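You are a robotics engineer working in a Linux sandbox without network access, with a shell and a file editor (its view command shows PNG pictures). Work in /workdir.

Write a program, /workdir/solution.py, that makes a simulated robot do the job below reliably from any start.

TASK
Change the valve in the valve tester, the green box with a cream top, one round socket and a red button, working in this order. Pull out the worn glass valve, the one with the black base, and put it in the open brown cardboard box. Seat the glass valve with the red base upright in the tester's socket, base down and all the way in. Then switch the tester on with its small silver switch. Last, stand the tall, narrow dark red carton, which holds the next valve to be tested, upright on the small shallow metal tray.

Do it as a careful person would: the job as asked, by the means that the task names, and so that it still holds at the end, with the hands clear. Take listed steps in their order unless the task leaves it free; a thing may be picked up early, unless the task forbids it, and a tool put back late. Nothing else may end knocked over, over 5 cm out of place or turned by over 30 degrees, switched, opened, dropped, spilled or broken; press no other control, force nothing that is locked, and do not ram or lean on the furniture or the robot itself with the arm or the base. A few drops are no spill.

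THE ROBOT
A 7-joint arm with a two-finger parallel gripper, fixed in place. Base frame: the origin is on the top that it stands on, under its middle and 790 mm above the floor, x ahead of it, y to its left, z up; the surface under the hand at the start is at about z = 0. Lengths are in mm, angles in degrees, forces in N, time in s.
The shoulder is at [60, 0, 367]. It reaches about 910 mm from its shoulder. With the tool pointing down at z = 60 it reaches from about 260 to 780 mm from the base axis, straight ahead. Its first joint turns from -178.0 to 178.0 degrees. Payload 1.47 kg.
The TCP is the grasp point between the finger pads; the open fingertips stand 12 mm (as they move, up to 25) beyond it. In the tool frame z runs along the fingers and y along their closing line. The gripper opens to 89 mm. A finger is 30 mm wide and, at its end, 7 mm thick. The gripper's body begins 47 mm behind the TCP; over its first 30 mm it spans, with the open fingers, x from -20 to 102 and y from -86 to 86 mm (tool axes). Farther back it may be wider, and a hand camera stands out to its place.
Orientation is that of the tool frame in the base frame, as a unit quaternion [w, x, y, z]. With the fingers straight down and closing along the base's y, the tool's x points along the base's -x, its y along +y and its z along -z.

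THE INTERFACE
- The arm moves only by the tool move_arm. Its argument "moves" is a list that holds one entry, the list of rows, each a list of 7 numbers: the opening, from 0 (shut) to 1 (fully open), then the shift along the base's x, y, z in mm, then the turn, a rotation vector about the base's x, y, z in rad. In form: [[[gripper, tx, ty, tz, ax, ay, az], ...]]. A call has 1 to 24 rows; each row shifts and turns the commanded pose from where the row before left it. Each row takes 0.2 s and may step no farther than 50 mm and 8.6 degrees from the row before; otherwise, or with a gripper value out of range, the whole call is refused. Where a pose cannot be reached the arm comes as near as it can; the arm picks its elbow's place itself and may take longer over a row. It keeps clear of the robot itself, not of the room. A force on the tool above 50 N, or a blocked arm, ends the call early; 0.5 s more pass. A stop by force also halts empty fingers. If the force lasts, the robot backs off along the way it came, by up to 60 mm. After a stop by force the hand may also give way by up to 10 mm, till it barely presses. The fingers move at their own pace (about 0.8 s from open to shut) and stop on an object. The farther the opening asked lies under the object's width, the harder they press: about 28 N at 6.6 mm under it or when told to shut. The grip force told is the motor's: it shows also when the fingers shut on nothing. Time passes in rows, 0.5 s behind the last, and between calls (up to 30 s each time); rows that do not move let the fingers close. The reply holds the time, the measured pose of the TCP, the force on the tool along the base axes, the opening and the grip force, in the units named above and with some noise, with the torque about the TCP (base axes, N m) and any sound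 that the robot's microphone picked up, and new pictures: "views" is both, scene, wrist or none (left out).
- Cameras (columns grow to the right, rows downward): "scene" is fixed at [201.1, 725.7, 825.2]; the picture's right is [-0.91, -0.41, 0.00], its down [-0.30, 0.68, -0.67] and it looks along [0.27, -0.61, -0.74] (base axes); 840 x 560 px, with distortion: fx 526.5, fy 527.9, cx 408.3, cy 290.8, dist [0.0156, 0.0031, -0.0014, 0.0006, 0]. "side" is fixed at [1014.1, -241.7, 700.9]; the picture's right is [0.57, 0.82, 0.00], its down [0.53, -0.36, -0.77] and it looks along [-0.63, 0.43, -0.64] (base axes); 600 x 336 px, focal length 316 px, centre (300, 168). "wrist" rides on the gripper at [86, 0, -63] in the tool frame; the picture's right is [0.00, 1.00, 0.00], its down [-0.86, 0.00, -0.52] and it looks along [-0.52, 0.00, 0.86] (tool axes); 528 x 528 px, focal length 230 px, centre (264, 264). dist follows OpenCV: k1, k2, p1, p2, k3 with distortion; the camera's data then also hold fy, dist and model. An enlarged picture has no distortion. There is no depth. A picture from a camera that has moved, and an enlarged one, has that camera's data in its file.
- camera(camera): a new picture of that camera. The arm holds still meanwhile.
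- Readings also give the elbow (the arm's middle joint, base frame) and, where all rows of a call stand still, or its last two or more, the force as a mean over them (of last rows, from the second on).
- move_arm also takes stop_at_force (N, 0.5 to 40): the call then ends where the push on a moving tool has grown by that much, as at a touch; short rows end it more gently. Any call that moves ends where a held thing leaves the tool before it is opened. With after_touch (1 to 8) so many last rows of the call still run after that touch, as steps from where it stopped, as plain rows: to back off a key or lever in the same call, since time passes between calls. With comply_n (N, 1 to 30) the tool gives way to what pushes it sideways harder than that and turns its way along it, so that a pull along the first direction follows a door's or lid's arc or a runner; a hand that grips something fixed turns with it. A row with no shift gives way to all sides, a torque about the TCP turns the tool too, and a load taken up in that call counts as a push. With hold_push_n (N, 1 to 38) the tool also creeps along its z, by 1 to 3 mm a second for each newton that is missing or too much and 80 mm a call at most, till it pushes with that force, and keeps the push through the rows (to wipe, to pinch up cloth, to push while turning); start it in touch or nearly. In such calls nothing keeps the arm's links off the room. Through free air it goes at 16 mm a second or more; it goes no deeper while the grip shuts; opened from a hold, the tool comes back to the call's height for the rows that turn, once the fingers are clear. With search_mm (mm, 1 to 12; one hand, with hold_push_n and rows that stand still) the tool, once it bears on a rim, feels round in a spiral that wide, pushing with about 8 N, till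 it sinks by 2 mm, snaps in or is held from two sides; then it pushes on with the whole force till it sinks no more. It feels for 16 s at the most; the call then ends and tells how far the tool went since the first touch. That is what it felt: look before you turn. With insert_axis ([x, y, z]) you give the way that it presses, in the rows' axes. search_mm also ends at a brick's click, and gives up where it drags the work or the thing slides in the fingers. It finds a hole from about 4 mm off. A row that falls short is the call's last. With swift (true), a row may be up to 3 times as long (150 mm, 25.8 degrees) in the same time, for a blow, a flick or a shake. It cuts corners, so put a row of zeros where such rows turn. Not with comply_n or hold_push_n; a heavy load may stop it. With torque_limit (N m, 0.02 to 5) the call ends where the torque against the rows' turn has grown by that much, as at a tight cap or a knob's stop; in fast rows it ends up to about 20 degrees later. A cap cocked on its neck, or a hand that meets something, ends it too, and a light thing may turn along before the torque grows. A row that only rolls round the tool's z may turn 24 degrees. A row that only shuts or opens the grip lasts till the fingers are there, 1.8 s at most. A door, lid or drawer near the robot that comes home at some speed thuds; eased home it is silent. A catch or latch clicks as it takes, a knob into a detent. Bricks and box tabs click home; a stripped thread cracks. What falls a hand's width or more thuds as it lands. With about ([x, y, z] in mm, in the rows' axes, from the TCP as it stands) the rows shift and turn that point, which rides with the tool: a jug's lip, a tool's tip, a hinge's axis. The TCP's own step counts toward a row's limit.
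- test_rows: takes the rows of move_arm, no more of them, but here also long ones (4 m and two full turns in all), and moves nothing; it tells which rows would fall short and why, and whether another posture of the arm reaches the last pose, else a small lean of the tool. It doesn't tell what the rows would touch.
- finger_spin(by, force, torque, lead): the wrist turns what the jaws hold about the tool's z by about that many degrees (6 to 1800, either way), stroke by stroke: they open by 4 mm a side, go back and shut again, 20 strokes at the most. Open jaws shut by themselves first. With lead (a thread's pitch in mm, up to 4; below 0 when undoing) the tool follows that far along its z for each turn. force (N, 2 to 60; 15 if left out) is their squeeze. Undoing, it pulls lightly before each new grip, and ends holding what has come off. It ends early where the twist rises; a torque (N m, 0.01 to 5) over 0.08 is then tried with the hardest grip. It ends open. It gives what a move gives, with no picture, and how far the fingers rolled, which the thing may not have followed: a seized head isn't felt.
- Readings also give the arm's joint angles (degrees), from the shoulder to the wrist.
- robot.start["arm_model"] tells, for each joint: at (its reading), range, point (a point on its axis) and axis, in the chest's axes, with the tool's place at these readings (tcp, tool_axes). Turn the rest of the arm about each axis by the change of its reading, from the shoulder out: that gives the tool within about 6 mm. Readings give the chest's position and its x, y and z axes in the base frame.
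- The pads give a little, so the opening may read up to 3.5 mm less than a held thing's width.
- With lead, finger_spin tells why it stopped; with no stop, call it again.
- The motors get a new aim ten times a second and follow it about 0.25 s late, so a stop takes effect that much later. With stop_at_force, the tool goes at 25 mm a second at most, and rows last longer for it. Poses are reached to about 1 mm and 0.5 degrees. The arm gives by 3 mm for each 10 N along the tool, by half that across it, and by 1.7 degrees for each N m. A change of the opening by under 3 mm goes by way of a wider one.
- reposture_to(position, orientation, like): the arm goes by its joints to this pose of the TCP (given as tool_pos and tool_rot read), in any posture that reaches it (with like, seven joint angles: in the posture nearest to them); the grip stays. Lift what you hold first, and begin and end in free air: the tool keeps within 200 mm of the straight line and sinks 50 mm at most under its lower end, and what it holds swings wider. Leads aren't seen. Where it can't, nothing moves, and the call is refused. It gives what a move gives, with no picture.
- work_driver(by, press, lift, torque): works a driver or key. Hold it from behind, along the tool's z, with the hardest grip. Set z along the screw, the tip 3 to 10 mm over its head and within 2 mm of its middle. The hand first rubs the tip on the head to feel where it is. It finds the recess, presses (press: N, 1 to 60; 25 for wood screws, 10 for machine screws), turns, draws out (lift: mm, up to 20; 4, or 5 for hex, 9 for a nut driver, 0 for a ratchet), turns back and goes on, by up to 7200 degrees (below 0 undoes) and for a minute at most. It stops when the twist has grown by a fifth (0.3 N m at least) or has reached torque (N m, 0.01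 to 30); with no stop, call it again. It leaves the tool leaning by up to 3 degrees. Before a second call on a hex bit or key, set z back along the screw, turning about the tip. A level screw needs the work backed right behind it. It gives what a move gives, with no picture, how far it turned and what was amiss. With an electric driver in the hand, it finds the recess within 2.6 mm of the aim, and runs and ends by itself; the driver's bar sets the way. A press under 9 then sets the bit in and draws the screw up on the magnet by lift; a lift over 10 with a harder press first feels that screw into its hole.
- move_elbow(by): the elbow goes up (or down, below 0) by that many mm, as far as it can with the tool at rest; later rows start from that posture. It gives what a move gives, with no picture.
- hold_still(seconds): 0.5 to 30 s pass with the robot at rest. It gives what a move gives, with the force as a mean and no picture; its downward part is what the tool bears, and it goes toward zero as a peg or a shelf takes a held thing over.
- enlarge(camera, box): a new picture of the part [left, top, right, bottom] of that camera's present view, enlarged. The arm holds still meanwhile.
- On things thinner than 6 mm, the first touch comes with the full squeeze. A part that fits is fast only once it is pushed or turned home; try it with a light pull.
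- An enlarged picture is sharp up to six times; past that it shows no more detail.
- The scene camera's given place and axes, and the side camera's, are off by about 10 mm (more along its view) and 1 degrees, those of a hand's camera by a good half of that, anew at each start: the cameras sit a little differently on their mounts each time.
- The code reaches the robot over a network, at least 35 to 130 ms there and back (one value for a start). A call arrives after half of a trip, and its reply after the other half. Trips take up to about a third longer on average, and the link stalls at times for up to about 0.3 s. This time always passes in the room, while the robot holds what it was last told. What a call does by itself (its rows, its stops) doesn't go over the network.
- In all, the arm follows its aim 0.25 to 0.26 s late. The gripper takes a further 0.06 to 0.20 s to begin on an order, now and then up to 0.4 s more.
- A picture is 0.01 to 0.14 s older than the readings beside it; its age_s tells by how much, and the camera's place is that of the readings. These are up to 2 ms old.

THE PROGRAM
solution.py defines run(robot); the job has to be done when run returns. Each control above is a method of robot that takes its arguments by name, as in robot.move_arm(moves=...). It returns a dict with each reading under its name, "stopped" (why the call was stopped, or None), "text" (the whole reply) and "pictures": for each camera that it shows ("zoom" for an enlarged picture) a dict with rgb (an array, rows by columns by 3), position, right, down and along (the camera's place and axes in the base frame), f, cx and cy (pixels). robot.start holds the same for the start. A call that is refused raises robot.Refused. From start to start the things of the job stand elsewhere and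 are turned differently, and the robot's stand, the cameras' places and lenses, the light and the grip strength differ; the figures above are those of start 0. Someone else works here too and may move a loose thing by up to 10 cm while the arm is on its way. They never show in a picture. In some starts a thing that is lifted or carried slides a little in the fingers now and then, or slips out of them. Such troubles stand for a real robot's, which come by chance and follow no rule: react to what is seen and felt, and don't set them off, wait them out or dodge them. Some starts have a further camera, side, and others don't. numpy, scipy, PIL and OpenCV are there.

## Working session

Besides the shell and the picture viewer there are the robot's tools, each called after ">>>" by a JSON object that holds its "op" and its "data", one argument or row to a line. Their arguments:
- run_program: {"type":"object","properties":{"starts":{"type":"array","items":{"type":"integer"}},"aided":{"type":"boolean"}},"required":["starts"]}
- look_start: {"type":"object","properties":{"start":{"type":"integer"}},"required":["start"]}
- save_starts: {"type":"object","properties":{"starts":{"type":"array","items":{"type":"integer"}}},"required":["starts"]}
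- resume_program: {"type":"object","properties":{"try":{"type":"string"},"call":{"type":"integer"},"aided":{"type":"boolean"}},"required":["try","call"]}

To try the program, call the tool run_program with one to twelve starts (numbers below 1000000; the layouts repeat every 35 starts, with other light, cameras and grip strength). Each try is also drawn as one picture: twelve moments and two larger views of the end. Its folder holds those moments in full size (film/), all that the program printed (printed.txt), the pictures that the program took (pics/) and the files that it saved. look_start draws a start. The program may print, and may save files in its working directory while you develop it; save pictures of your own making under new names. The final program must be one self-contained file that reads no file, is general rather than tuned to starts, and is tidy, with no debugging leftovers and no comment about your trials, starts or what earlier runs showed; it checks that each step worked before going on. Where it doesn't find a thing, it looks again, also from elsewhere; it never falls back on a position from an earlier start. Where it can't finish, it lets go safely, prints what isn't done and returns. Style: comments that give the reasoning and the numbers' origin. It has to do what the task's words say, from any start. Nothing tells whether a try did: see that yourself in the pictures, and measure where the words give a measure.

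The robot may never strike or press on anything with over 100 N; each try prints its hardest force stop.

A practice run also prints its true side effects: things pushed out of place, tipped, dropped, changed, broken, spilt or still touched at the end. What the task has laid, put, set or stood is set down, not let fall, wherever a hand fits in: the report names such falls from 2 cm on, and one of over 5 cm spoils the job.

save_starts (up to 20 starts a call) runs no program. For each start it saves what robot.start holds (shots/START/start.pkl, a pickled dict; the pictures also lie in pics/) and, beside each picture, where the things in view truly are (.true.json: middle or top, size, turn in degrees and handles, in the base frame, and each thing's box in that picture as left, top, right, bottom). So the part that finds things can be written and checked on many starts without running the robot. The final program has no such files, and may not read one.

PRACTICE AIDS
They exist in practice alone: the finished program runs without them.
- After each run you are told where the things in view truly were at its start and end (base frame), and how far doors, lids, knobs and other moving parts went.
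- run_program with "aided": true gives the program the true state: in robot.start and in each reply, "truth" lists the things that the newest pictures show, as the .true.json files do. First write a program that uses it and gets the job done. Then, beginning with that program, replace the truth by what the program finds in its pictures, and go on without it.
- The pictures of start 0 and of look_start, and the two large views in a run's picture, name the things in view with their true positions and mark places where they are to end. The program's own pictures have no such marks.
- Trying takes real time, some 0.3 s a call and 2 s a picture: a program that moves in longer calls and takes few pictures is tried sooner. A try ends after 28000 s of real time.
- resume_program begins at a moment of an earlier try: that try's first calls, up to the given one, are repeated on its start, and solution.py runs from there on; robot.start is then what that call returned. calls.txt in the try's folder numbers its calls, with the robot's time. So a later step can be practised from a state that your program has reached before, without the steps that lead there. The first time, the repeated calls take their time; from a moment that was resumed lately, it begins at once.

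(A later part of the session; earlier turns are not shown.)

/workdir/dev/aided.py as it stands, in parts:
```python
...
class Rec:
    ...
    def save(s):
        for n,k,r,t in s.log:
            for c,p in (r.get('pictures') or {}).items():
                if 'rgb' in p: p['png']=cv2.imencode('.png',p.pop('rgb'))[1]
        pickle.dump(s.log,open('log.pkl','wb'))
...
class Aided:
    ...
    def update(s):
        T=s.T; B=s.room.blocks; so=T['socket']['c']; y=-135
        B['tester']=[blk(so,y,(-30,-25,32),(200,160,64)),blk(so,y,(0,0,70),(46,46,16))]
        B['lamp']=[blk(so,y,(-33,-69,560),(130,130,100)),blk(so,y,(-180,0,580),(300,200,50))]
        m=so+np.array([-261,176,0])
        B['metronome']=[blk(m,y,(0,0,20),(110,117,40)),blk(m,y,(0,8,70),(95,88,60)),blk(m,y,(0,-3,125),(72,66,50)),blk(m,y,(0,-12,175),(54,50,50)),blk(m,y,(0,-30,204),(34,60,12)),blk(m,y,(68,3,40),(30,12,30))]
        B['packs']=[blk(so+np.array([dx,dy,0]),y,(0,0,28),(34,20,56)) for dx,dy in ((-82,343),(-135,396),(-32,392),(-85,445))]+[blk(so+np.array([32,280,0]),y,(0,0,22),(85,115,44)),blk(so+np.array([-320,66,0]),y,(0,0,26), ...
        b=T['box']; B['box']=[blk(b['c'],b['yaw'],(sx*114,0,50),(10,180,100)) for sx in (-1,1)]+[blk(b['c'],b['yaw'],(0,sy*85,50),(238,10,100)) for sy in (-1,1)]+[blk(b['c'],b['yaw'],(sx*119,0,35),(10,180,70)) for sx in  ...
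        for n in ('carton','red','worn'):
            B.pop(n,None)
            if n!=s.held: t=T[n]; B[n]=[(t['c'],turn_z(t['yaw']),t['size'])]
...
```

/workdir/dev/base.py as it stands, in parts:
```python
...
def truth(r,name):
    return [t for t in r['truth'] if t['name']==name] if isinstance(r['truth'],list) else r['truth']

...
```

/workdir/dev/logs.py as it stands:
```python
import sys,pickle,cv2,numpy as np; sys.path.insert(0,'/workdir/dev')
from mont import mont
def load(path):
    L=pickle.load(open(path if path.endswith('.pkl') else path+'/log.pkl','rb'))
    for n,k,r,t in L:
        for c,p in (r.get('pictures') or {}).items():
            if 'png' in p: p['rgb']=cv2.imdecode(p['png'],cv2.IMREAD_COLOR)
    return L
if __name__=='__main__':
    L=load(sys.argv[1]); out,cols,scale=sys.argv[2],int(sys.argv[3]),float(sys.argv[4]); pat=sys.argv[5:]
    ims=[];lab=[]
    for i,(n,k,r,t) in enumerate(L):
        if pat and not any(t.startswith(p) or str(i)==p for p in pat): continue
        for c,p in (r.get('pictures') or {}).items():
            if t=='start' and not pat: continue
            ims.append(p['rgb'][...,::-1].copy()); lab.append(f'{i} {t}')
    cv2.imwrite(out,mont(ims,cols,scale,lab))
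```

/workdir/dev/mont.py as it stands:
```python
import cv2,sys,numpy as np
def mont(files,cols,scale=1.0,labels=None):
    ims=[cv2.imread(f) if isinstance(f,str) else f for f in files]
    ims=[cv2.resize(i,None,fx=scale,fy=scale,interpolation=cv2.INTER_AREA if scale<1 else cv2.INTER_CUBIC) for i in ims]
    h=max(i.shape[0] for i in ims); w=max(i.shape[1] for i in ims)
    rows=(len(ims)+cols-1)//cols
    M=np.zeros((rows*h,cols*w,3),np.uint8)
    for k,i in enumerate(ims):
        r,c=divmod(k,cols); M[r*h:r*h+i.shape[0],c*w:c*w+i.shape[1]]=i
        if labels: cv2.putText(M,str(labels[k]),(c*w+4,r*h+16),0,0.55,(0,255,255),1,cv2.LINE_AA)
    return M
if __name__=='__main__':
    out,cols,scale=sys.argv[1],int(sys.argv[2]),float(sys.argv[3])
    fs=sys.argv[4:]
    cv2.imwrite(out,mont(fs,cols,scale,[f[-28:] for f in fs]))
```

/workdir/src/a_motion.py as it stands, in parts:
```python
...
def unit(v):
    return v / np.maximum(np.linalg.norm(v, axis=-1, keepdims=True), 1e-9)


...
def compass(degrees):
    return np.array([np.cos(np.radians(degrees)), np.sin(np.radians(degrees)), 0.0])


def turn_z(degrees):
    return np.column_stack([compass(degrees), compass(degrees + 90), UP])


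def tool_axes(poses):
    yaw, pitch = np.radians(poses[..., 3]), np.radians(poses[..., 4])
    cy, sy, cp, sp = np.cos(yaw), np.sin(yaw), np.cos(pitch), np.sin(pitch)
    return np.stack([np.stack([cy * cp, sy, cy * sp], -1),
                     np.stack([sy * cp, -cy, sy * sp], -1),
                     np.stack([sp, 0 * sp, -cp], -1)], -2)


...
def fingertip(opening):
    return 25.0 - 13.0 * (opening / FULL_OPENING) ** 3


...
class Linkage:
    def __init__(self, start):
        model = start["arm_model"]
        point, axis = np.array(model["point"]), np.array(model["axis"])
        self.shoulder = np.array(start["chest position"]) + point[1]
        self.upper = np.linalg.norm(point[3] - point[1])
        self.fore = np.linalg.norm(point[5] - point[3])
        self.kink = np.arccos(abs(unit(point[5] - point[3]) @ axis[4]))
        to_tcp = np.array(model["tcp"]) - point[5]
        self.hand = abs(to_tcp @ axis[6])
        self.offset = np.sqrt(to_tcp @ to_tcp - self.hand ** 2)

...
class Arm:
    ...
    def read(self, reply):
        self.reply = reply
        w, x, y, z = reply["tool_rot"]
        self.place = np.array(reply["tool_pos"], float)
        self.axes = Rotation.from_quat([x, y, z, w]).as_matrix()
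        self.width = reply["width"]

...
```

View /workdir/tmp/m1.png

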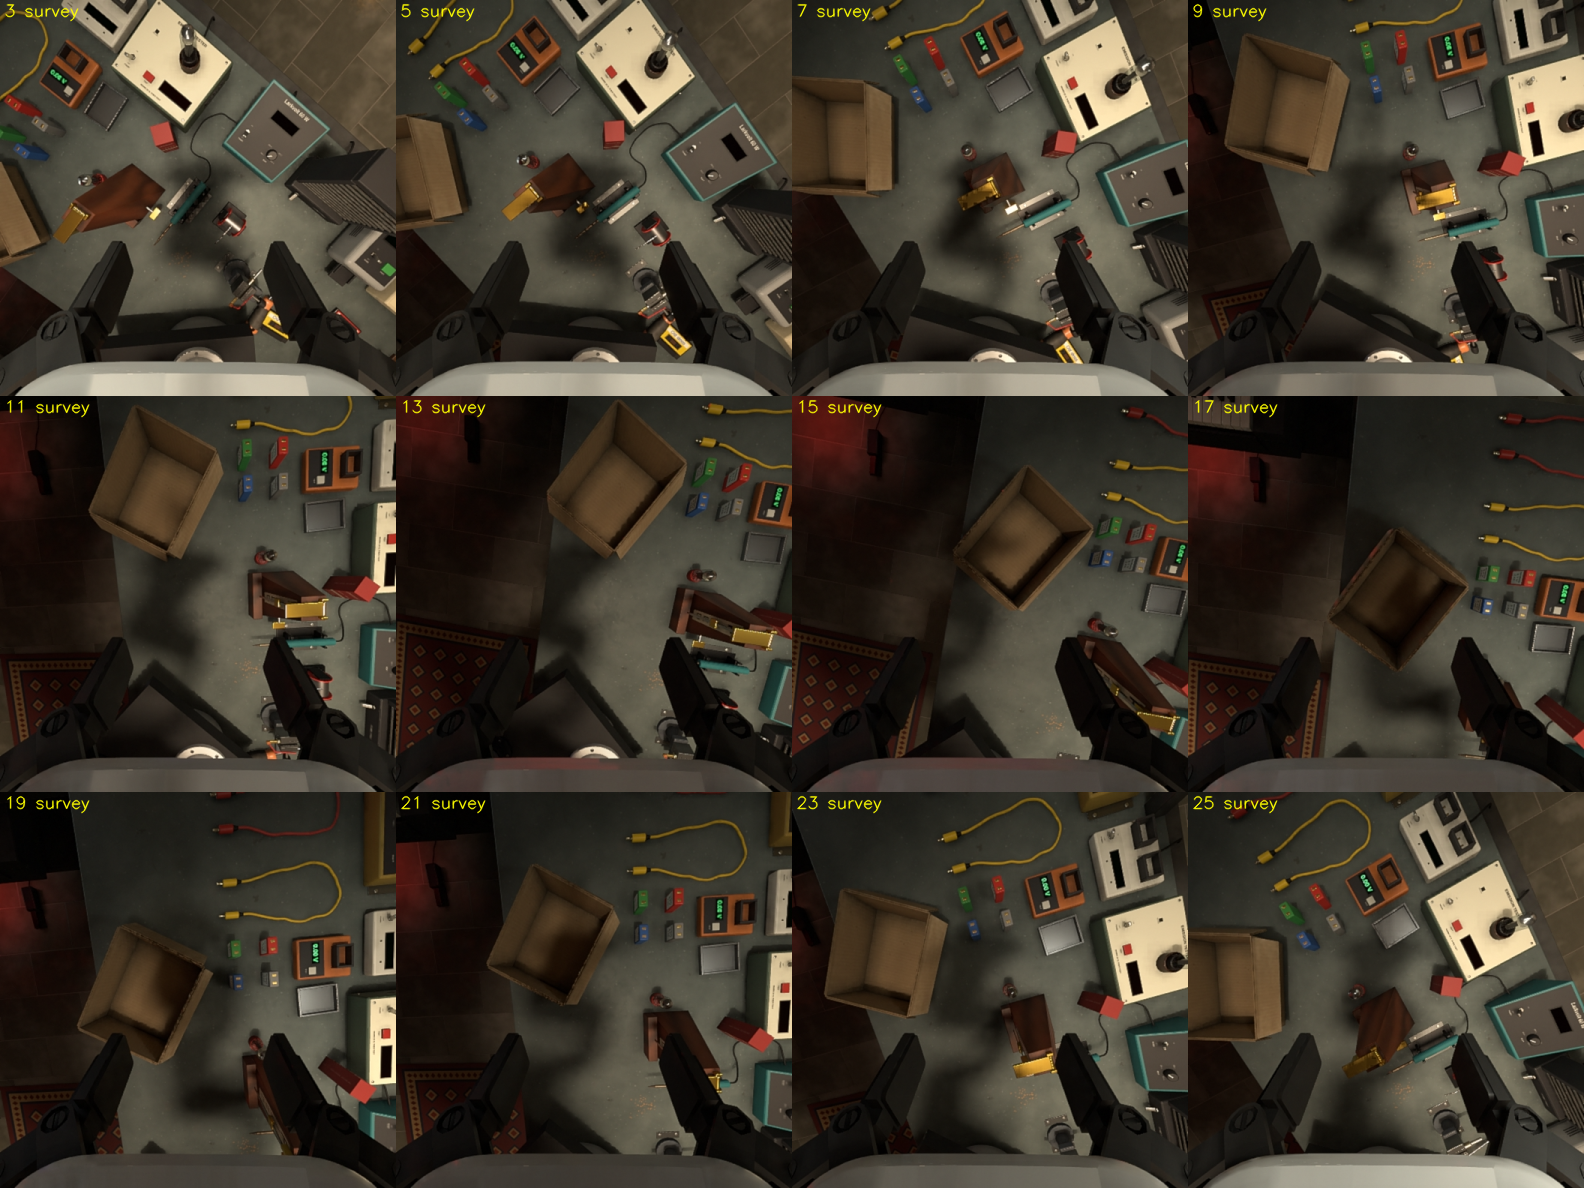

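```bash
cd /workdir && cat > src/b_vision.py <<'E'


# ---------------------------------------------------------------- pictures

class Mount:
    """Where the hand camera sits on the tool. The given place is off by a centimetre or so; `fix` corrects it."""

    def __init__(self, arm):
        given = arm.reply["pictures"]["wrist"]
        self.given_place = arm.axes.T @ (np.array(given["position"]) - arm.place)
        self.given_axes = arm.axes.T @ np.column_stack([given[name] for name in ("right", "down", "along")])
        self.correct(np.zeros(6))

    def correct(self, fix):
        """fix: a shift in mm and a turn in degrees, both in the camera's own axes."""
        self.fix = np.array(fix)
        self.place = self.given_place + self.given_axes @ self.fix[:3]
        self.axes = self.given_axes @ Rotation.from_rotvec(np.radians(self.fix[3:])).as_matrix()


class View:
    """One picture of the hand camera, tied to the tool's pose as it was read."""

    def __init__(self, picture, arm, mount):
        self.rgb, self.focal = np.asarray(picture["rgb"]), picture["f"]
        self.centre = np.array([picture["cx"], picture["cy"]]) - 0.5
        self.tool_place, self.tool_axes, self.width, self.mount = arm.place, arm.axes, arm.width, mount
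        self.maps = {}

    @property
    def place(self):
        return self.tool_place + self.tool_axes @ self.mount.place

    @property
    def axes(self):
        return self.tool_axes @ self.mount.axes

    def project(self, points):
        local = (points - self.place) @ self.axes
        return self.centre + self.focal * local[..., :2] / np.maximum(local[..., 2:], 1.0)

    def rays(self, pixels):
        local = (pixels - self.centre) / self.focal
        return local @ self.axes[:, :2].T + self.axes[:, 2]

    def map(self, feature):
        """A per-pixel feature of the picture, NaN where the robot's own hand hides the scene."""
        if feature not in self.maps:
            values = feature(self).astype(np.float32)
            values[self.hand_mask()] = np.nan
            self.maps[feature] = values
        return self.maps[feature]

    def hand_mask(self):
        mask = np.zeros(self.rgb.shape[:2], np.uint8)
        for corners in hand_outline(self.width):
            pixels = self.project(self.tool_place + corners @ self.tool_axes.T)
            cv2.fillConvexPoly(mask, cv2.convexHull(np.clip(pixels, -9999, 9999).astype(np.int32)), 1)
        return mask > 0

    def sample(self, feature, points):
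        return sample(self.map(feature), self.project(points))


def sample(image, pixels):
    flat = pixels.reshape(-1, 2).astype(np.float32)
    padded = np.concatenate([flat, np.zeros((-len(flat) % 1024 or 1024, 2), np.float32)]).reshape(-1, 1024, 2)
    values = cv2.remap(image, padded, None, cv2.INTER_LINEAR, borderValue=(np.nan,) * 4)
    return values.reshape((-1,) + image.shape[2:])[:len(flat)].reshape(pixels.shape[:-1] + image.shape[2:])


def cuboid(low, high):
    return np.array([(x, y, z) for x in (low[0], high[0]) for y in (low[1], high[1]) for z in (low[2], high[2])], float)


def hand_outline(opening):
    """Convex solids (tool axes) that cover the parts of the hand which its own camera sees."""
    half, tip = opening / 2, fingertip(opening)
    solids = [cuboid((-24, -70, -75), (26, 70, -43))]
    for side in (-1, 1):
        pad = cuboid((-17, side * (half - 1), tip + 2), (17, side * (half + 10), tip - 42))
        link = np.concatenate([cuboid((-19, side * (half + 2), tip - 24), (19, side * (half + 22), tip - 45)),
                               cuboid((-19, side * 12, -45), (19, side * (0.75 * half + 56), -50))])
        solids += [pad, link]
    return solids


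def ramp(values, low, high):
    return np.clip((values - low) / (high - low), 0, 1)


def brightness(view):
    """Logarithmic, so that an edge is as strong in the arm's shadow as in the light."""
    return np.log(view.rgb.mean(2) + 8.0)


def rectangle(centre, size, z, spacing=6.0, trim=3.0):
    """Points round a level rectangle, anticlockwise from above, with the direction of the edge at each."""
    points, along = [], []
    for quarter in range(4):
        ahead, length, reach = compass(90 * quarter + 90), size[1 - quarter % 2], size[quarter % 2] / 2
        for s in np.linspace(trim - length / 2, length / 2 - trim, max(2, int(length / spacing))):
            points.append(np.array([*centre, z]) + reach * compass(90 * quarter) + s * ahead)
            along.append(ahead)
    return np.array(points), np.array(along)


def placed(points, spot):
    """Points of a thing's own frame, for the thing standing at spot = (x, y, yaw)."""
    return points @ turn_z(spot[2]).T + [spot[0], spot[1], 0.0]


def edge_pixels(view, points, along):
    """Pixels of edge points and the picture's normals there, which point to the right of `along` (outward)."""
    pixels = view.project(points)
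    ahead = unit(view.project(points + along) - pixels)
    return pixels, np.column_stack([-ahead[:, 1], ahead[:, 0]])


def find_edges(image, pixels, normals, reach, least):
    """Along each normal, the nearby place where the image falls most steeply: (offset in pixels, found)."""
    steps = np.linspace(-reach - 1.5, reach + 1.5, int(4 * reach) + 7)
    tangents = normals[:, None, ::-1] * [1, -1]
    line = pixels[:, None] + normals[:, None] * steps[:, None]
    profile = sum(sample(image, line + aside * tangents) for aside in (-1, 0, 1)) / 3
    fall = np.nan_to_num(profile[:, :-4] - profile[:, 4:], nan=-1.0)
    steps = steps[2:-2]
    peak = np.argmax((fall * (1 - 0.3 * (steps / (reach + 1)) ** 2))[:, 1:-1], 1) + 1
    before, at, after = (fall[np.arange(len(fall)), peak + k] for k in (-1, 0, 1))
    fine = np.clip((after - before) / np.maximum(4 * at - 2 * before - 2 * after, 1e-6), -1, 1)
    return steps[peak] + fine * (steps[1] - steps[0]), (at > least) & (before > 0) & (after > 0)


def fit_edges(views, feature, outline, start, spread, reaches, least):
    """Adjusts parameters till the edges that `outline(parameters, view)` draws lie on edges in the pictures.

    `spread` says how far each parameter may plausibly be from `start`. Returns the parameters and the share
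    of the visible outline that found an edge within a pixel and a half.
    """
    start = best = np.array(start, float)
    share = 0.0
    for reach in reaches:
        targets, visible = [], 0
        for view in views:
            pixels, normals = outline(best, view)
            offset, found = find_edges(view.map(feature), pixels, normals, reach, least)
            targets.append((found, normals[found], (pixels + normals * offset[:, None])[found]))
            visible += np.isfinite(sample(view.map(feature), pixels)).sum()

        def misfit(parameters):
            gaps = [np.sum((outline(parameters, view)[0][found] - goal) * normals, 1)
                    for view, (found, normals, goal) in zip(views, targets)]
            return np.concatenate(gaps + [(parameters - start) / spread])

        result = least_squares(misfit, best, loss="cauchy", f_scale=max(0.5, reach / 4), x_scale=spread, max_nfev=12)
        best = result.x
        share = np.sum(np.abs(result.fun[:-len(start)]) < 1.5) / max(visible, 1)
    return best, share
E
cat > dev/pv.py <<'E'
import sys,glob,pickle,time,os; sys.path.insert(0,'/workdir/dev')
for _f in sorted(glob.glob('/workdir/src/[a-c]_*.py')): exec(compile(open(_f).read(),_f,'exec'))
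from logs import load; from mont import mont
np.set_printoptions(precision=1,suppress=True,linewidth=200)
class Run:
    def __init__(s,path):
        s.name=path.split('/')[-1]; L=load(path); s.L=L
        class R: start=L[0][2]
        s.arm=arm=Arm(R); s.mount=Mount(arm); s.V=[]; s.truth={}
        for i,(n,k,r,t) in enumerate(L[1:],1):
            if 'tool_pos' in r: arm.read(r)
            for c,p in (r.get('pictures') or {}).items():
                if c in('wrist','zoom'):
                    v=View(p,arm,s.mount); v.tag=t; v.i=i; v.truth=r.get('truth',[]); s.V.append(v)
        for v in s.views('survey')[::-1]:
            for t in v.truth:
                c=np.array(t.get('centre',t.get('top',[0,0,0]))); n=t['name']
                n={'mailing carton':'box','boxed power valve':'carton','parts tray':'tray','valve tester socket':'socket','valve tester':'tester'}.get(n,n)
                if n=='power valve': n='worn' if c[2]>80 else 'red'
                if n=='radio microphone pack': n+=str(c[0])
                s.truth[n]=dict(t,c=c)
        so=s.truth['socket']['c']; s.panel=np.array([*(so+turn_z(-135)@[-30,-25,0])[:2],-135.])
        f=f'/workdir/tmp/fix_{s.name}.npy'
        if os.path.exists(f): s.mount.correct(np.load(f))
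    def views(s,*tags): return [v for v in s.V if v.tag in tags]
RUNS=sorted(glob.glob('/workdir/runs/007_*'))
def ortho(v,spot,size,z,res=0.5):
    u,w=np.meshgrid(np.arange(-size[0]/2,size[0]/2,res)+res/2,-np.arange(-size[1]/2,size[1]/2,res)-res/2)
    return cv2.remap(v.rgb[...,::-1].copy(),v.project(placed(np.stack([u,w,0*u+z],-1),spot)).astype(np.float32),None,cv2.INTER_CUBIC)
E
cat > dev/t_panel0.py <<'E'
from pv import *
ims=[]
for path in RUNS:
    r=Run(path); V=r.views('tester')+r.views('survey')
    P0,A0=rectangle((0,0),(2,2),60,0.08,0.08)
    def outline(p,v):
        if not np.array_equal(r.mount.fix,p[3:9]): r.mount.correct(p[3:9])
        return edge_pixels(v,placed(P0*[p[9]/2,p[10]/2,1],p),A0@turn_z(p[2]).T)
    t=time.time()
    p,sh=fit_edges(V,brightness,outline,[*r.panel,0,0,0,0,0,0,194,154],np.array([20,20,5,6,6,12,.7,.7,.7,10,10]),(12,8,4,2,2),0.15)
    r.mount.correct(p[3:9]); np.set_printoptions(precision=2); print(r.name,p[:3]-r.panel,p[3:],round(sh,2),round(time.time()-t,1))
    if len(ims)<6: ims+=[ortho(v,p,(220,180),60,0.4) for v in V[:3]]
cv2.imwrite('/workdir/tmp/m1.png',mont(ims,3,1))
E
cd dev && python3 t_panel0.py
```

```text
007_start1 [-0.19  0.23 -0.06] [  1.68   4.57   8.36  -0.28  -0.44   0.19 192.57 162.24] 0.98 0.9
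007_start11 [-0.07  0.35 -0.02] [ -4.02  -6.79  -0.82   0.3   -0.29   0.01 192.11 161.73] 0.98 0.9
007_start4 [-0.48 -0.17 -0.03] [ -3.23   2.31  -4.22   0.18  -0.49   0.16 192.23 161.85] 0.97 0.8
007_start5 [-0.11  0.22 -0.02] [  2.02  -4.07  -3.62  -0.26  -0.57   0.1  191.57 161.25] 0.96 0.9
007_start7 [-0.22  0.2   0.02] [  0.99  -3.66  -1.48   0.15   0.05  -0.42 190.51 160.38] 0.97 1.0
007_start9 [ 0.3  -0.42 -0.03] [  6.82   3.87   1.23   0.26  -0.49   0.13 191.94 161.59] 0.98 0.8
```

View /workdir/tmp/m1.png

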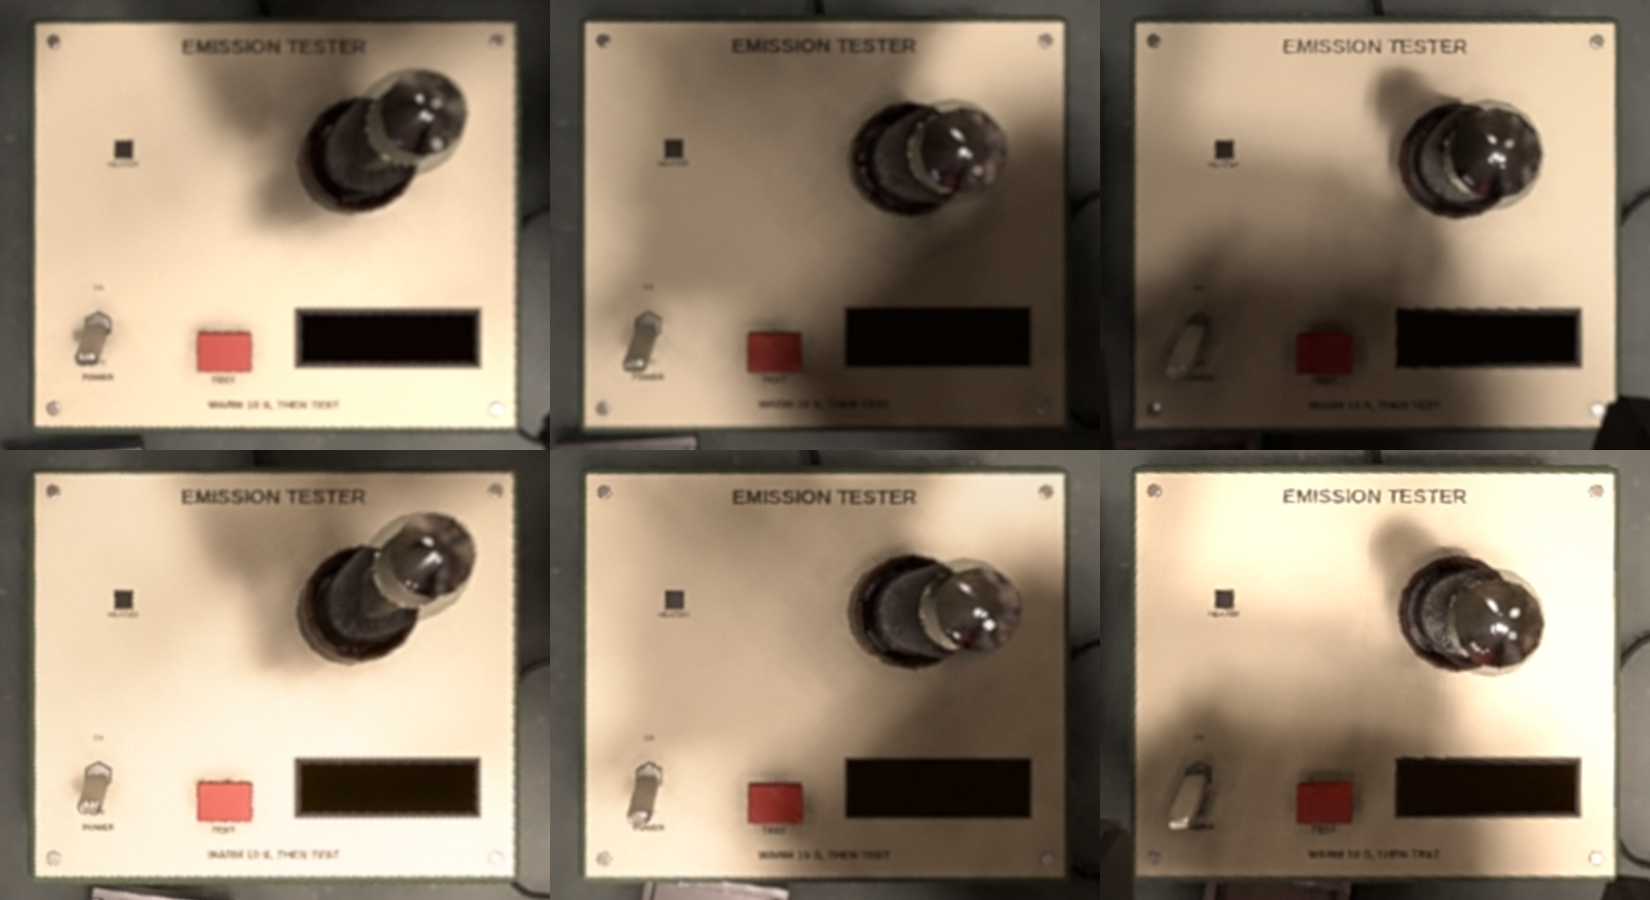

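```bash
cd /workdir/dev && cat > t_panel1.py <<'E'
from pv import *
np.set_printoptions(precision=2)
for path in RUNS+['/workdir/runs/006_start13','/workdir/runs/006_start3']:
    r=Run(path); out=[]
    P0,A0=rectangle((0,0),(190,160),60); P1,A1=rectangle((45,-45),(74,24),60); P0=np.r_[P0,P1]; A0=np.r_[A0,-A1]
    def outline(p,v):
        if not np.array_equal(r.mount.fix,p[3:9]): r.mount.correct(p[3:9])
        px,n=edge_pixels(v,placed(P0+[0,0,p[10]],p),A0@turn_z(p[2]).T); return px+p[9]*n,n
    for V in (r.views('survey'),r.views('tester')+r.views('survey')):
        p,sh=fit_edges(V,brightness,outline,[*r.panel,0,0,0,0,0,0,0.5,0],np.array([20,20,5,6,6,12,.7,.7,.7,.5,.01]),(12,8,4,2,2),0.15)
        print(r.name,p[:3]-r.panel,p[3:],round(sh,2))
    np.save(f'/workdir/tmp/fix_{r.name}.npy',p[3:9])
E
python3 t_panel1.py; cat > t_col.py <<'E'
from pv import *
np.set_printoptions(precision=2)
def lc(c): c=np.array(c,float)+6; return np.stack([np.log(c[...,0]/c[...,1]),np.log(c[...,2]/c[...,1]),np.log(c.mean(-1))],-1)
S={}
for path in RUNS+['/workdir/runs/006_start13','/workdir/runs/006_start3']:
    r=Run(path); T=r.truth; V=r.views('survey')
    g=np.stack(np.meshgrid(np.arange(300,750,10.),np.arange(0,550,10.),[0.]),-1).reshape(-1,3)
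    rgb=lambda v:v.rgb
    b=np.concatenate([v.sample(rgb,g) for v in V]); b=b[np.isfinite(b[:,0])]; b0=np.median(lc(b),0); print(r.name,'bench',b0,np.median(b,0))
    def add(n,pts,VV=V):
        c=np.concatenate([v.sample(rgb,pts) for v in VV]); c=c[np.isfinite(c[:,0])]; S.setdefault(n,[]).append(lc(c)-b0)
    def patch(c,h): return np.array(c)+np.stack(np.meshgrid(np.linspace(-h,h,4),np.linspace(-h,h,4),[0.]),-1).reshape(-1,3)
    add('carton',patch(T['carton']['c']+[0,0,47],10)); add('cartonside',patch(T['carton']['c']+[0,0,0],8)); add('box',patch(T['box']['c']+[0,0,45],55)); add('tray',patch(T['tray']['c'],18))
    add('red',T['red']['c']*[1,1,0]+np.array([13*compass(a)+[0,0,8] for a in range(0,360,20)]))
    add('panel',placed(patch((-30,10,60),15),r.panel)); add('button',placed(patch((-20,-50,65),5),r.panel)); add('display',placed(patch((45,-45,60),5),r.panel))
    add('wood',patch(T['metronome']['c']-[0,0,30],20)); add('redpack',patch(T['socket']['c']*[1,1,0]+[-32,392,30],5)); add('greypack',patch(T['socket']['c']*[1,1,0]+[-82,343,30],5))
    add('bench',patch((330,230,0),40)); add('meter',patch(T['battery meter']['c'],35))
    if r.views('hover_red'):
        add('red_close',T['red']['c']*[1,1,0]+np.array([13*compass(a)+[0,0,8] for a in range(0,360,20)]),r.views('hover_red','around_red')); add('carton_close',patch(T['carton']['c']+[0,0,-10],8),r.views('hover_carton','around_carton'))
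for n,L in S.items():
    A=np.concatenate(L); m=np.array([np.median(l,0) for l in L]); print('%-12s'%n,'a',np.percentile(A[:,0],[5,25,50,75,95]),'b',np.percentile(A[:,1],[5,25,50,75,95]),'L',np.percentile(A[:,2],[5,50,95]),'run med a',m[:,0].min().round(2),m[:,0].max().round(2))
E
python3 t_col.py
```

```text
007_start1 [2.69 4.63 0.23] [-1.59  4.74  8.4   0.02 -0.31 -0.2   1.21  0.  ] 0.97
007_start1 [-0.15  0.32 -0.06] [ 1.43  5.22  9.05 -0.15 -0.4   0.19  1.    0.  ] 0.96
007_start11 [ 1.82 -1.14 -0.14] [-3.63 -7.53 -0.96  0.39 -0.18  0.11  0.84 -0.  ] 0.97
007_start11 [-0.02  0.37 -0.03] [-4.3  -6.37 -0.19  0.38 -0.24  0.01  0.73  0.  ] 0.97
007_start4 [3.81 5.3  0.38] [-8.43  0.55 -4.56  0.38 -0.23 -0.31  0.99 -0.  ] 0.98
007_start4 [-0.31 -0.1  -0.03] [-3.49  2.71 -3.71  0.26 -0.45  0.15  0.81  0.  ] 0.96
007_start5 [2.83 3.11 0.17] [-0.71 -5.63 -3.44 -0.12 -0.37 -0.12  0.72 -0.  ] 0.97
007_start5 [-0.03  0.3  -0.03] [ 1.91 -3.72 -3.39 -0.2  -0.56  0.09  0.6  -0.  ] 0.95
007_start7 [1.68 2.73 0.16] [-2.02 -5.9  -1.16  0.13  0.28 -0.53  0.25  0.  ] 0.98
007_start7 [-0.17  0.23  0.01] [ 0.8  -3.6  -1.41  0.16  0.08 -0.42  0.19 -0.  ] 0.96
007_start9 [3.   2.82 0.2 ] [ 4.46  2.1   0.26  0.3  -0.41 -0.09  0.81  0.  ] 0.99
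007_start9 [ 0.31 -0.36 -0.03] [ 6.57  4.22  1.68  0.31 -0.45  0.13  0.69  0.  ] 0.97
006_start13 [-6.66  0.85 -0.07] [ 3.06  7.75  9.82  0.65 -0.7  -0.13  0.47 -0.  ] 0.97
006_start13 [-0.12  0.18 -0.01] [-0.04  0.57  9.01  0.51 -0.19  0.12  0.53 -0.  ] 0.94
006_start3 [-1.54 -1.47 -0.13] [  0.45  -1.35 -16.82   0.17  -0.63   1.02   0.74  -0.  ] 0.96
006_start3 [-0.1  -0.08 -0.09] [ -3.48  -2.55 -13.74   0.37  -0.17   1.1    0.73  -0.  ] 0.95
007_start1 bench [ 0.06 -0.08  4.2 ] [68.92 60.12 50.31]Traceback (most recent call last):
  File "/workdir/dev/t_col.py", line 17, in <module>
    add('bench',patch((330,230,0),40)); add('meter',patch(T['battery meter']['c'],35))
                                                          ~^^^^^^^^^^^^^^^^^
KeyError: 'battery meter'
```

```bash
cd /workdir/dev && sed -i "s/T\['battery meter'\]\['c'\],35/T['socket']['c']*[1,1,0]+[32,280,30],35/; s/T\['metronome'\]\['c'\]-\[0,0,30\]/T['socket']['c']*[1,1,0]+[-261,176,75]/" t_col.py && python3 t_col.py
```

```text
007_start1 bench [ 0.06 -0.08  4.2 ] [68.92 60.12 50.31]
007_start11 bench [ 0.07 -0.11  4.45] [91.16 80.12 67.62]
007_start4 bench [-0.   -0.09  4.05] [54.25 52.59 46.77]
007_start5 bench [ 0.05 -0.18  4.17] [67.75 61.03 46.06]
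007_start7 bench [ 0.03 -0.1   4.46] [87.81 82.03 70.05]
007_start9 bench [ 0.06 -0.08  4.16] [66.31 58.1  50.03]
006_start13 bench [ 0.03 -0.11  4.21] [70.13 62.13 51.1 ]
006_start3 bench [ 0.03 -0.1   4.4 ] [81.04 76.48 68.27]
carton       a [0.69 0.76 0.83 0.88 0.95] b [-0.07 -0.04 -0.02 -0.01  0.01] L [-0.23  0.34  0.59] run med a 0.76 0.88
cartonside   a [0.53 0.74 0.85 0.95 1.04] b [-0.12 -0.07 -0.04 -0.01  0.02] L [-0.78 -0.26  0.55] run med a 0.71 0.94
box          a [0.21 0.23 0.25 0.27 0.4 ] b [-0.44 -0.31 -0.27 -0.25 -0.23] L [-1.1  -0.23  0.28] run med a 0.23 0.29
tray         a [-0.03  0.    0.02  0.04  0.07] b [0.02 0.04 0.05 0.07 0.1 ] L [-0.    0.41  1.01] run med a -0.0 0.04
red          a [0.09 0.36 0.6  0.86 1.13] b [-0.25 -0.08 -0.05 -0.02  0.02] L [-0.99 -0.35  0.34] run med a 0.48 0.71
panel        a [-0.04 -0.02  0.05  0.06  0.08] b [-0.09 -0.08 -0.06 -0.01  0.04] L [1.01 1.13 1.29] run med a -0.03 0.08
button       a [0.71 0.94 1.04 1.1  1.17] b [-0.16 -0.13 -0.1  -0.08 -0.05] L [0.27 0.41 0.59] run med a 0.97 1.09
display      a [0.24 0.31 0.37 0.54 0.75] b [-1.33 -1.16 -0.23 -0.14 -0.05] L [-1.98 -1.68 -1.13] run med a 0.3 0.67
wood         a [0.16 0.34 0.51 0.57 0.66] b [-0.78 -0.34 -0.28 -0.2  -0.11] L [-0.99 -0.45  0.53] run med a 0.48 0.54
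redpack      a [0.03 0.4  1.02 1.24 1.35] b [-0.29 -0.13 -0.08 -0.03  0.03] L [-0.44  0.01  0.37] run med a 0.96 1.07
greypack     a [-0.01  0.03  0.05  0.06  0.13] b [-0.13  0.01  0.03  0.05  0.07] L [-0.3   0.18  0.6 ] run med a 0.02 0.06
bench        a [-0.02 -0.    0.01  0.02  0.22] b [-0.22 -0.02 -0.    0.    0.01] L [-0.86  0.08  0.41] run med a -0.01 0.02
meter        a [-0.66  0.03  0.18  0.48  0.57] b [-0.59 -0.41 -0.16  0.01  0.06] L [-1.18 -0.25  0.36] run med a 0.11 0.26
red_close    a [0.16 0.38 0.77 1.16 1.32] b [-0.15 -0.09 -0.04 -0.01  0.05] L [-1.5  -1.   -0.28] run med a 0.51 1.04
carton_close a [0.26 0.89 0.94 0.99 1.08] b [-0.2  -0.12 -0.07 -0.02  0.05] L [-1.17 -0.83 -0.18] run med a 0.91 1.04
```

```bash
cd /workdir && cat > src/c_things.py <<'E'


# ---------------------------------------------------------------- the lie of the bench

def tint(view):
    """Red and blue against green, as logarithms and with the bench as zero: the same in light and shadow."""
    logs = np.log(cv2.GaussianBlur(view.rgb.astype(np.float32), (0, 0), 0.6) + 6.0)
    return logs[..., ::2] - logs[..., 1:2] - view.mount.bench_tint


def texture(view):
    """What two pictures of the same spot share: colour, and brightness less the slow change that shadows bring."""
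    light = cv2.GaussianBlur(brightness(view), (0, 0), 0.6)
    return np.dstack([light - cv2.GaussianBlur(light, (0, 0), 5), view.map(tint)])


def level_points(view, pixels, z):
    rays = view.rays(pixels)
    return view.place + rays * ((z - view.place[2]) / np.minimum(rays[..., 2], -1e-3))[..., None]


def stereo_points(view, others):
    """Plane-sweep stereo: the points of this picture for which one height clearly matches the others best."""
    heights = view.place[2] - 1 / np.linspace(1 / (view.place[2] + 20), 1 / (view.place[2] - 250), 64)
    corners = np.array([[100, 100], [400, 100], [400, 400], [100, 400]], float)
    own = np.nan_to_num(view.map(texture), nan=9.0)[:440]
    theirs = [np.nan_to_num(other.map(texture), nan=-9.0) for other in others]
    costs = []
    for z in heights:
        gaps = []
        for other, image in zip(others, theirs):
            warp = cv2.getPerspectiveTransform(np.float32(corners), np.float32(other.project(level_points(view, corners, z))))
            seen = cv2.warpPerspective(image, warp, own.shape[1::-1], flags=cv2.INTER_LINEAR | cv2.WARP_INVERSE_MAP,
                                       borderValue=(-9.0,) * 3)
            gap = np.minimum(cv2.transform(cv2.absdiff(own, seen), np.ones((1, 3))), 0.5)
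            gaps.append(cv2.blur(gap, (7, 7))[::2, ::2])
        costs.append(np.sort(gaps, 0)[:2].mean(0))
    costs = np.array(costs)
    best = costs.argmin(0)
    rival = np.where(np.abs(np.arange(len(heights))[:, None, None] - best) > 4, costs, 9).min(0)
    rows, columns = np.nonzero((costs.min(0) < 0.7 * rival - 0.005) & (best < len(heights) - 1))
    return level_points(view, 2.0 * np.column_stack([columns, rows]), heights[best[rows, columns]])
E
cat > dev/t_mvs.py <<'E'
from pv import *
def bench(r):
    r.mount.bench_tint=np.zeros(2)
    g=np.stack(np.meshgrid(np.arange(300,750,10.),np.arange(0,550,10.),[0.]),-1).reshape(-1,3)
    r.mount.bench_tint=np.nanmedian(np.concatenate([sample(tint(v).astype(np.float32),v.project(g)) for v in r.views('survey')]),0)
ims=[]
for path in RUNS[:6]:
    r=Run(path); bench(r); V=r.views('survey'); t=time.time(); C=[]
    for v in V:
        o=sorted(V,key=lambda o:np.linalg.norm(o.place-v.place))[1:5]; C.append(stereo_points(v,o))
    lo=np.array([150,-300,-12.]); shape=(160,220,54); votes=np.zeros(shape,np.uint8); own=np.zeros(shape,bool)
    for P in C:
        i=np.floor((P-lo)/5).astype(int); i=i[((i>=0)&(i<shape)).all(1)]; m=np.zeros(shape,np.uint8); m[tuple(i.T)]=1; own|=m>0; votes+=ndimage.maximum_filter(m,3)
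    occ=own&(votes>=3); H=(occ*(np.arange(54)*5-9.5)).max(2); print(r.name,time.time()-t)
    im=cv2.applyColorMap(np.clip(H*1.15,0,255).astype(np.uint8),cv2.COLORMAP_TURBO); im[~occ.any(2)]=0; im=cv2.resize(im[::-1,::-1],None,fx=3,fy=3,interpolation=0)
    for n,tt in r.truth.items():
        if 'size' in tt and 'yaw' in tt and min(tt['size'][:2])>15:
            P=placed(cuboid(-np.array(tt['size'])/2,np.array(tt['size'])/2)[[0,2,6,4]],[*tt['c'][:2],tt['yaw']]); px=np.c_[(800-P[:,1])*.6,(950-P[:,0])*.6]; cv2.polylines(im,[px.round().astype(np.int32)],True,(255,255,255),1)
    ims.append(im)
cv2.imwrite('/workdir/tmp/m1.png',mont(ims,3,1))
E
cd dev && python3 t_mvs.py
```

```text
007_start1 25.539230346679688Traceback (most recent call last):
  File "/workdir/dev/t_mvs.py", line 18, in <module>
    P=placed(cuboid(-np.array(tt['size'])/2,np.array(tt['size'])/2)[[0,2,6,4]],[*tt['c'][:2],tt['yaw']]); px=np.c_[(800-P[:,1])*.6,(950-P[:,0])*.6]; cv2.polylines(im,[px.round().astype(np.int32)],True,(255,255,255),1)
             ~~~~~~^^^^^^^^^^^^^^^^^^^^^^^^^^^^^^^^^^^^^^^^^^^^^^^^
  File "/workdir/src/b_vision.py", line 73, in cuboid
    return np.array([(x, y, z) for x in (low[0], high[0]) for y in (low[1], high[1]) for z in (low[2], high[2])], float)
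                                                                                               ~~~^^^
IndexError: index 2 is out of bounds for axis 0 with size 2
```

View /workdir/tmp/m1.png

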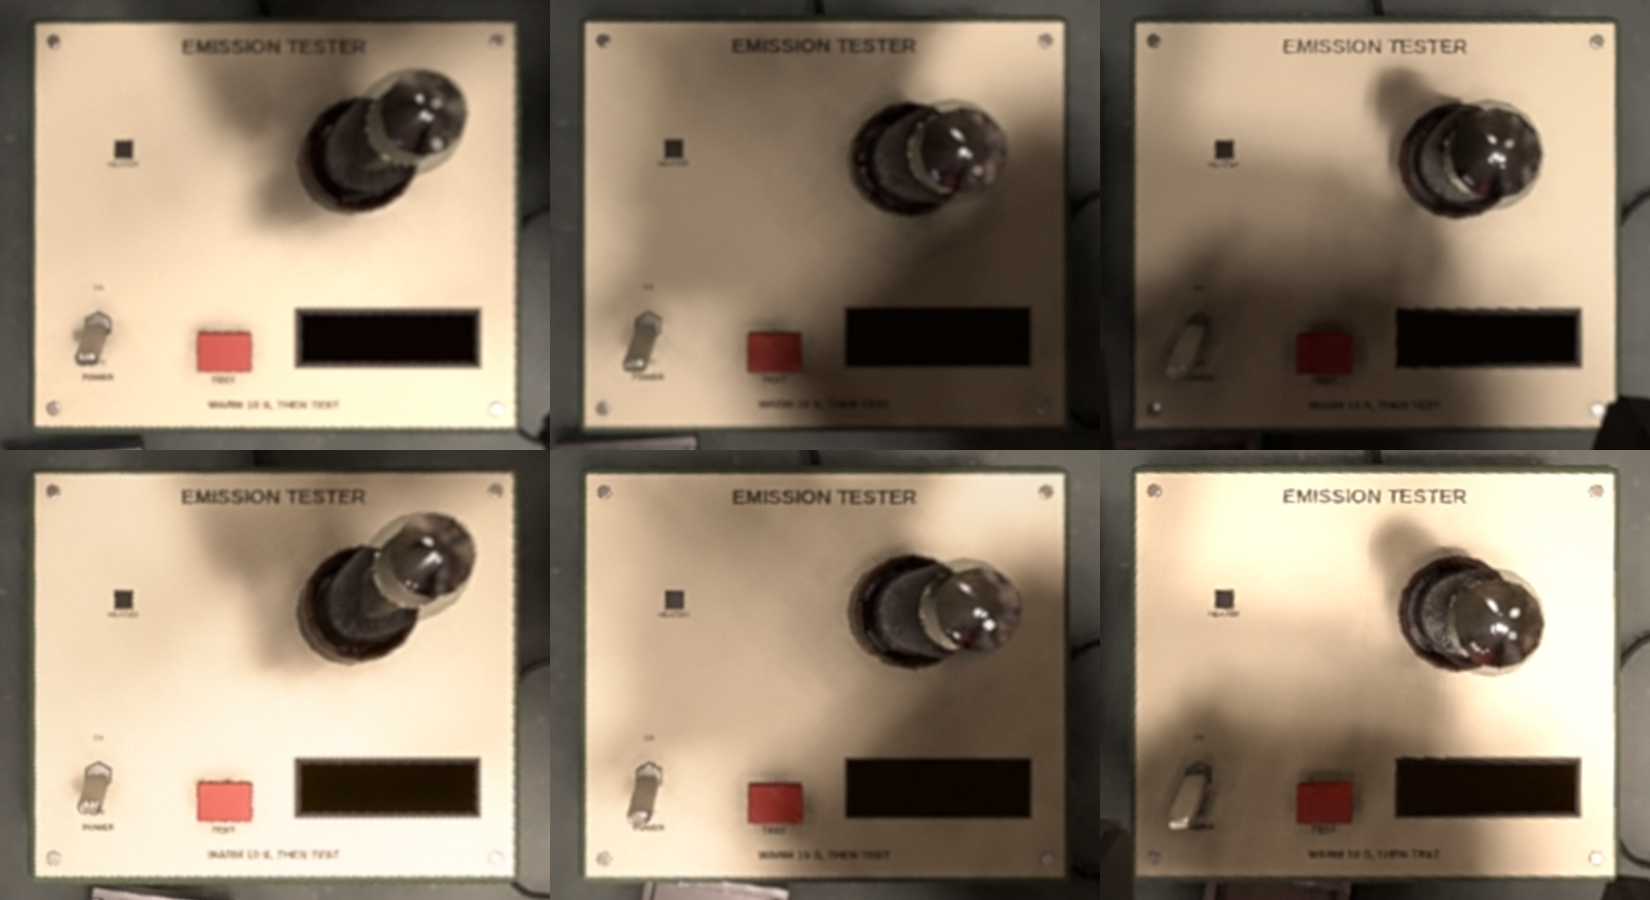

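```bash
cd /workdir && python3 - <<'E'
s=open('src/c_things.py').read()
a=s.index("def stereo_points")
s=s[:a]+'''def stereo_points(view, others):
    """Plane-sweep stereo at half size: the edge points for which one height clearly matches the others best."""
    heights = view.place[2] - 1 / np.linspace(1 / (view.place[2] + 20), 1 / (view.place[2] - 250), 64)
    corners = np.float32([[100, 100], [400, 100], [400, 400], [100, 400]])
    own = view.map(texture)[:440:2, ::2]
    change = sum(np.abs(cv2.Sobel(own, -1, dx, 1 - dx)).sum(2) for dx in (0, 1))
    rows, columns = np.nonzero(np.nan_to_num(change) > 0.8)
    own = np.nan_to_num(own, nan=9.0)
    costs = np.zeros((len(others), len(heights), len(rows)), np.float32)
    for cost, other in zip(costs, others):
        image = np.nan_to_num(other.map(texture), nan=-9.0)
        for level, z in enumerate(heights):
            warp = cv2.getPerspectiveTransform(corners / 2, np.float32(other.project(level_points(view, corners, z))))
            seen = cv2.warpPerspective(image, warp, own.shape[1::-1], flags=cv2.INTER_LINEAR | cv2.WARP_INVERSE_MAP,
                                       borderValue=(-9.0,) * 3)
            gap = np.minimum(cv2.transform(cv2.absdiff(own, seen), np.ones((1, 3))), 0.5)
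            cost[level] = cv2.blur(gap, (3, 3))[rows, columns]
    costs = np.sort(costs, 0)[:2].mean(0)
    best = costs.argmin(0)
    rival = np.where(np.abs(np.arange(len(heights))[:, None] - best) > 4, costs, 9).min(0)
    sure = (costs.min(0) < 0.75 * rival) & (best < len(heights) - 1)
    return level_points(view, 2.0 * np.column_stack([columns, rows])[sure], heights[best[sure]])
'''
open('src/c_things.py','w').write(s)
E
cd dev && sed -i "s/if 'size' in tt and/if len(tt.get('size',[]))==3 and/" t_mvs.py && python3 t_mvs.py
```

```text
007_start1 14.394855737686157
007_start11 16.11398720741272
007_start4 16.32459259033203
007_start5 15.480999946594238
007_start7 15.856512546539307
007_start9 16.21695375442505
```

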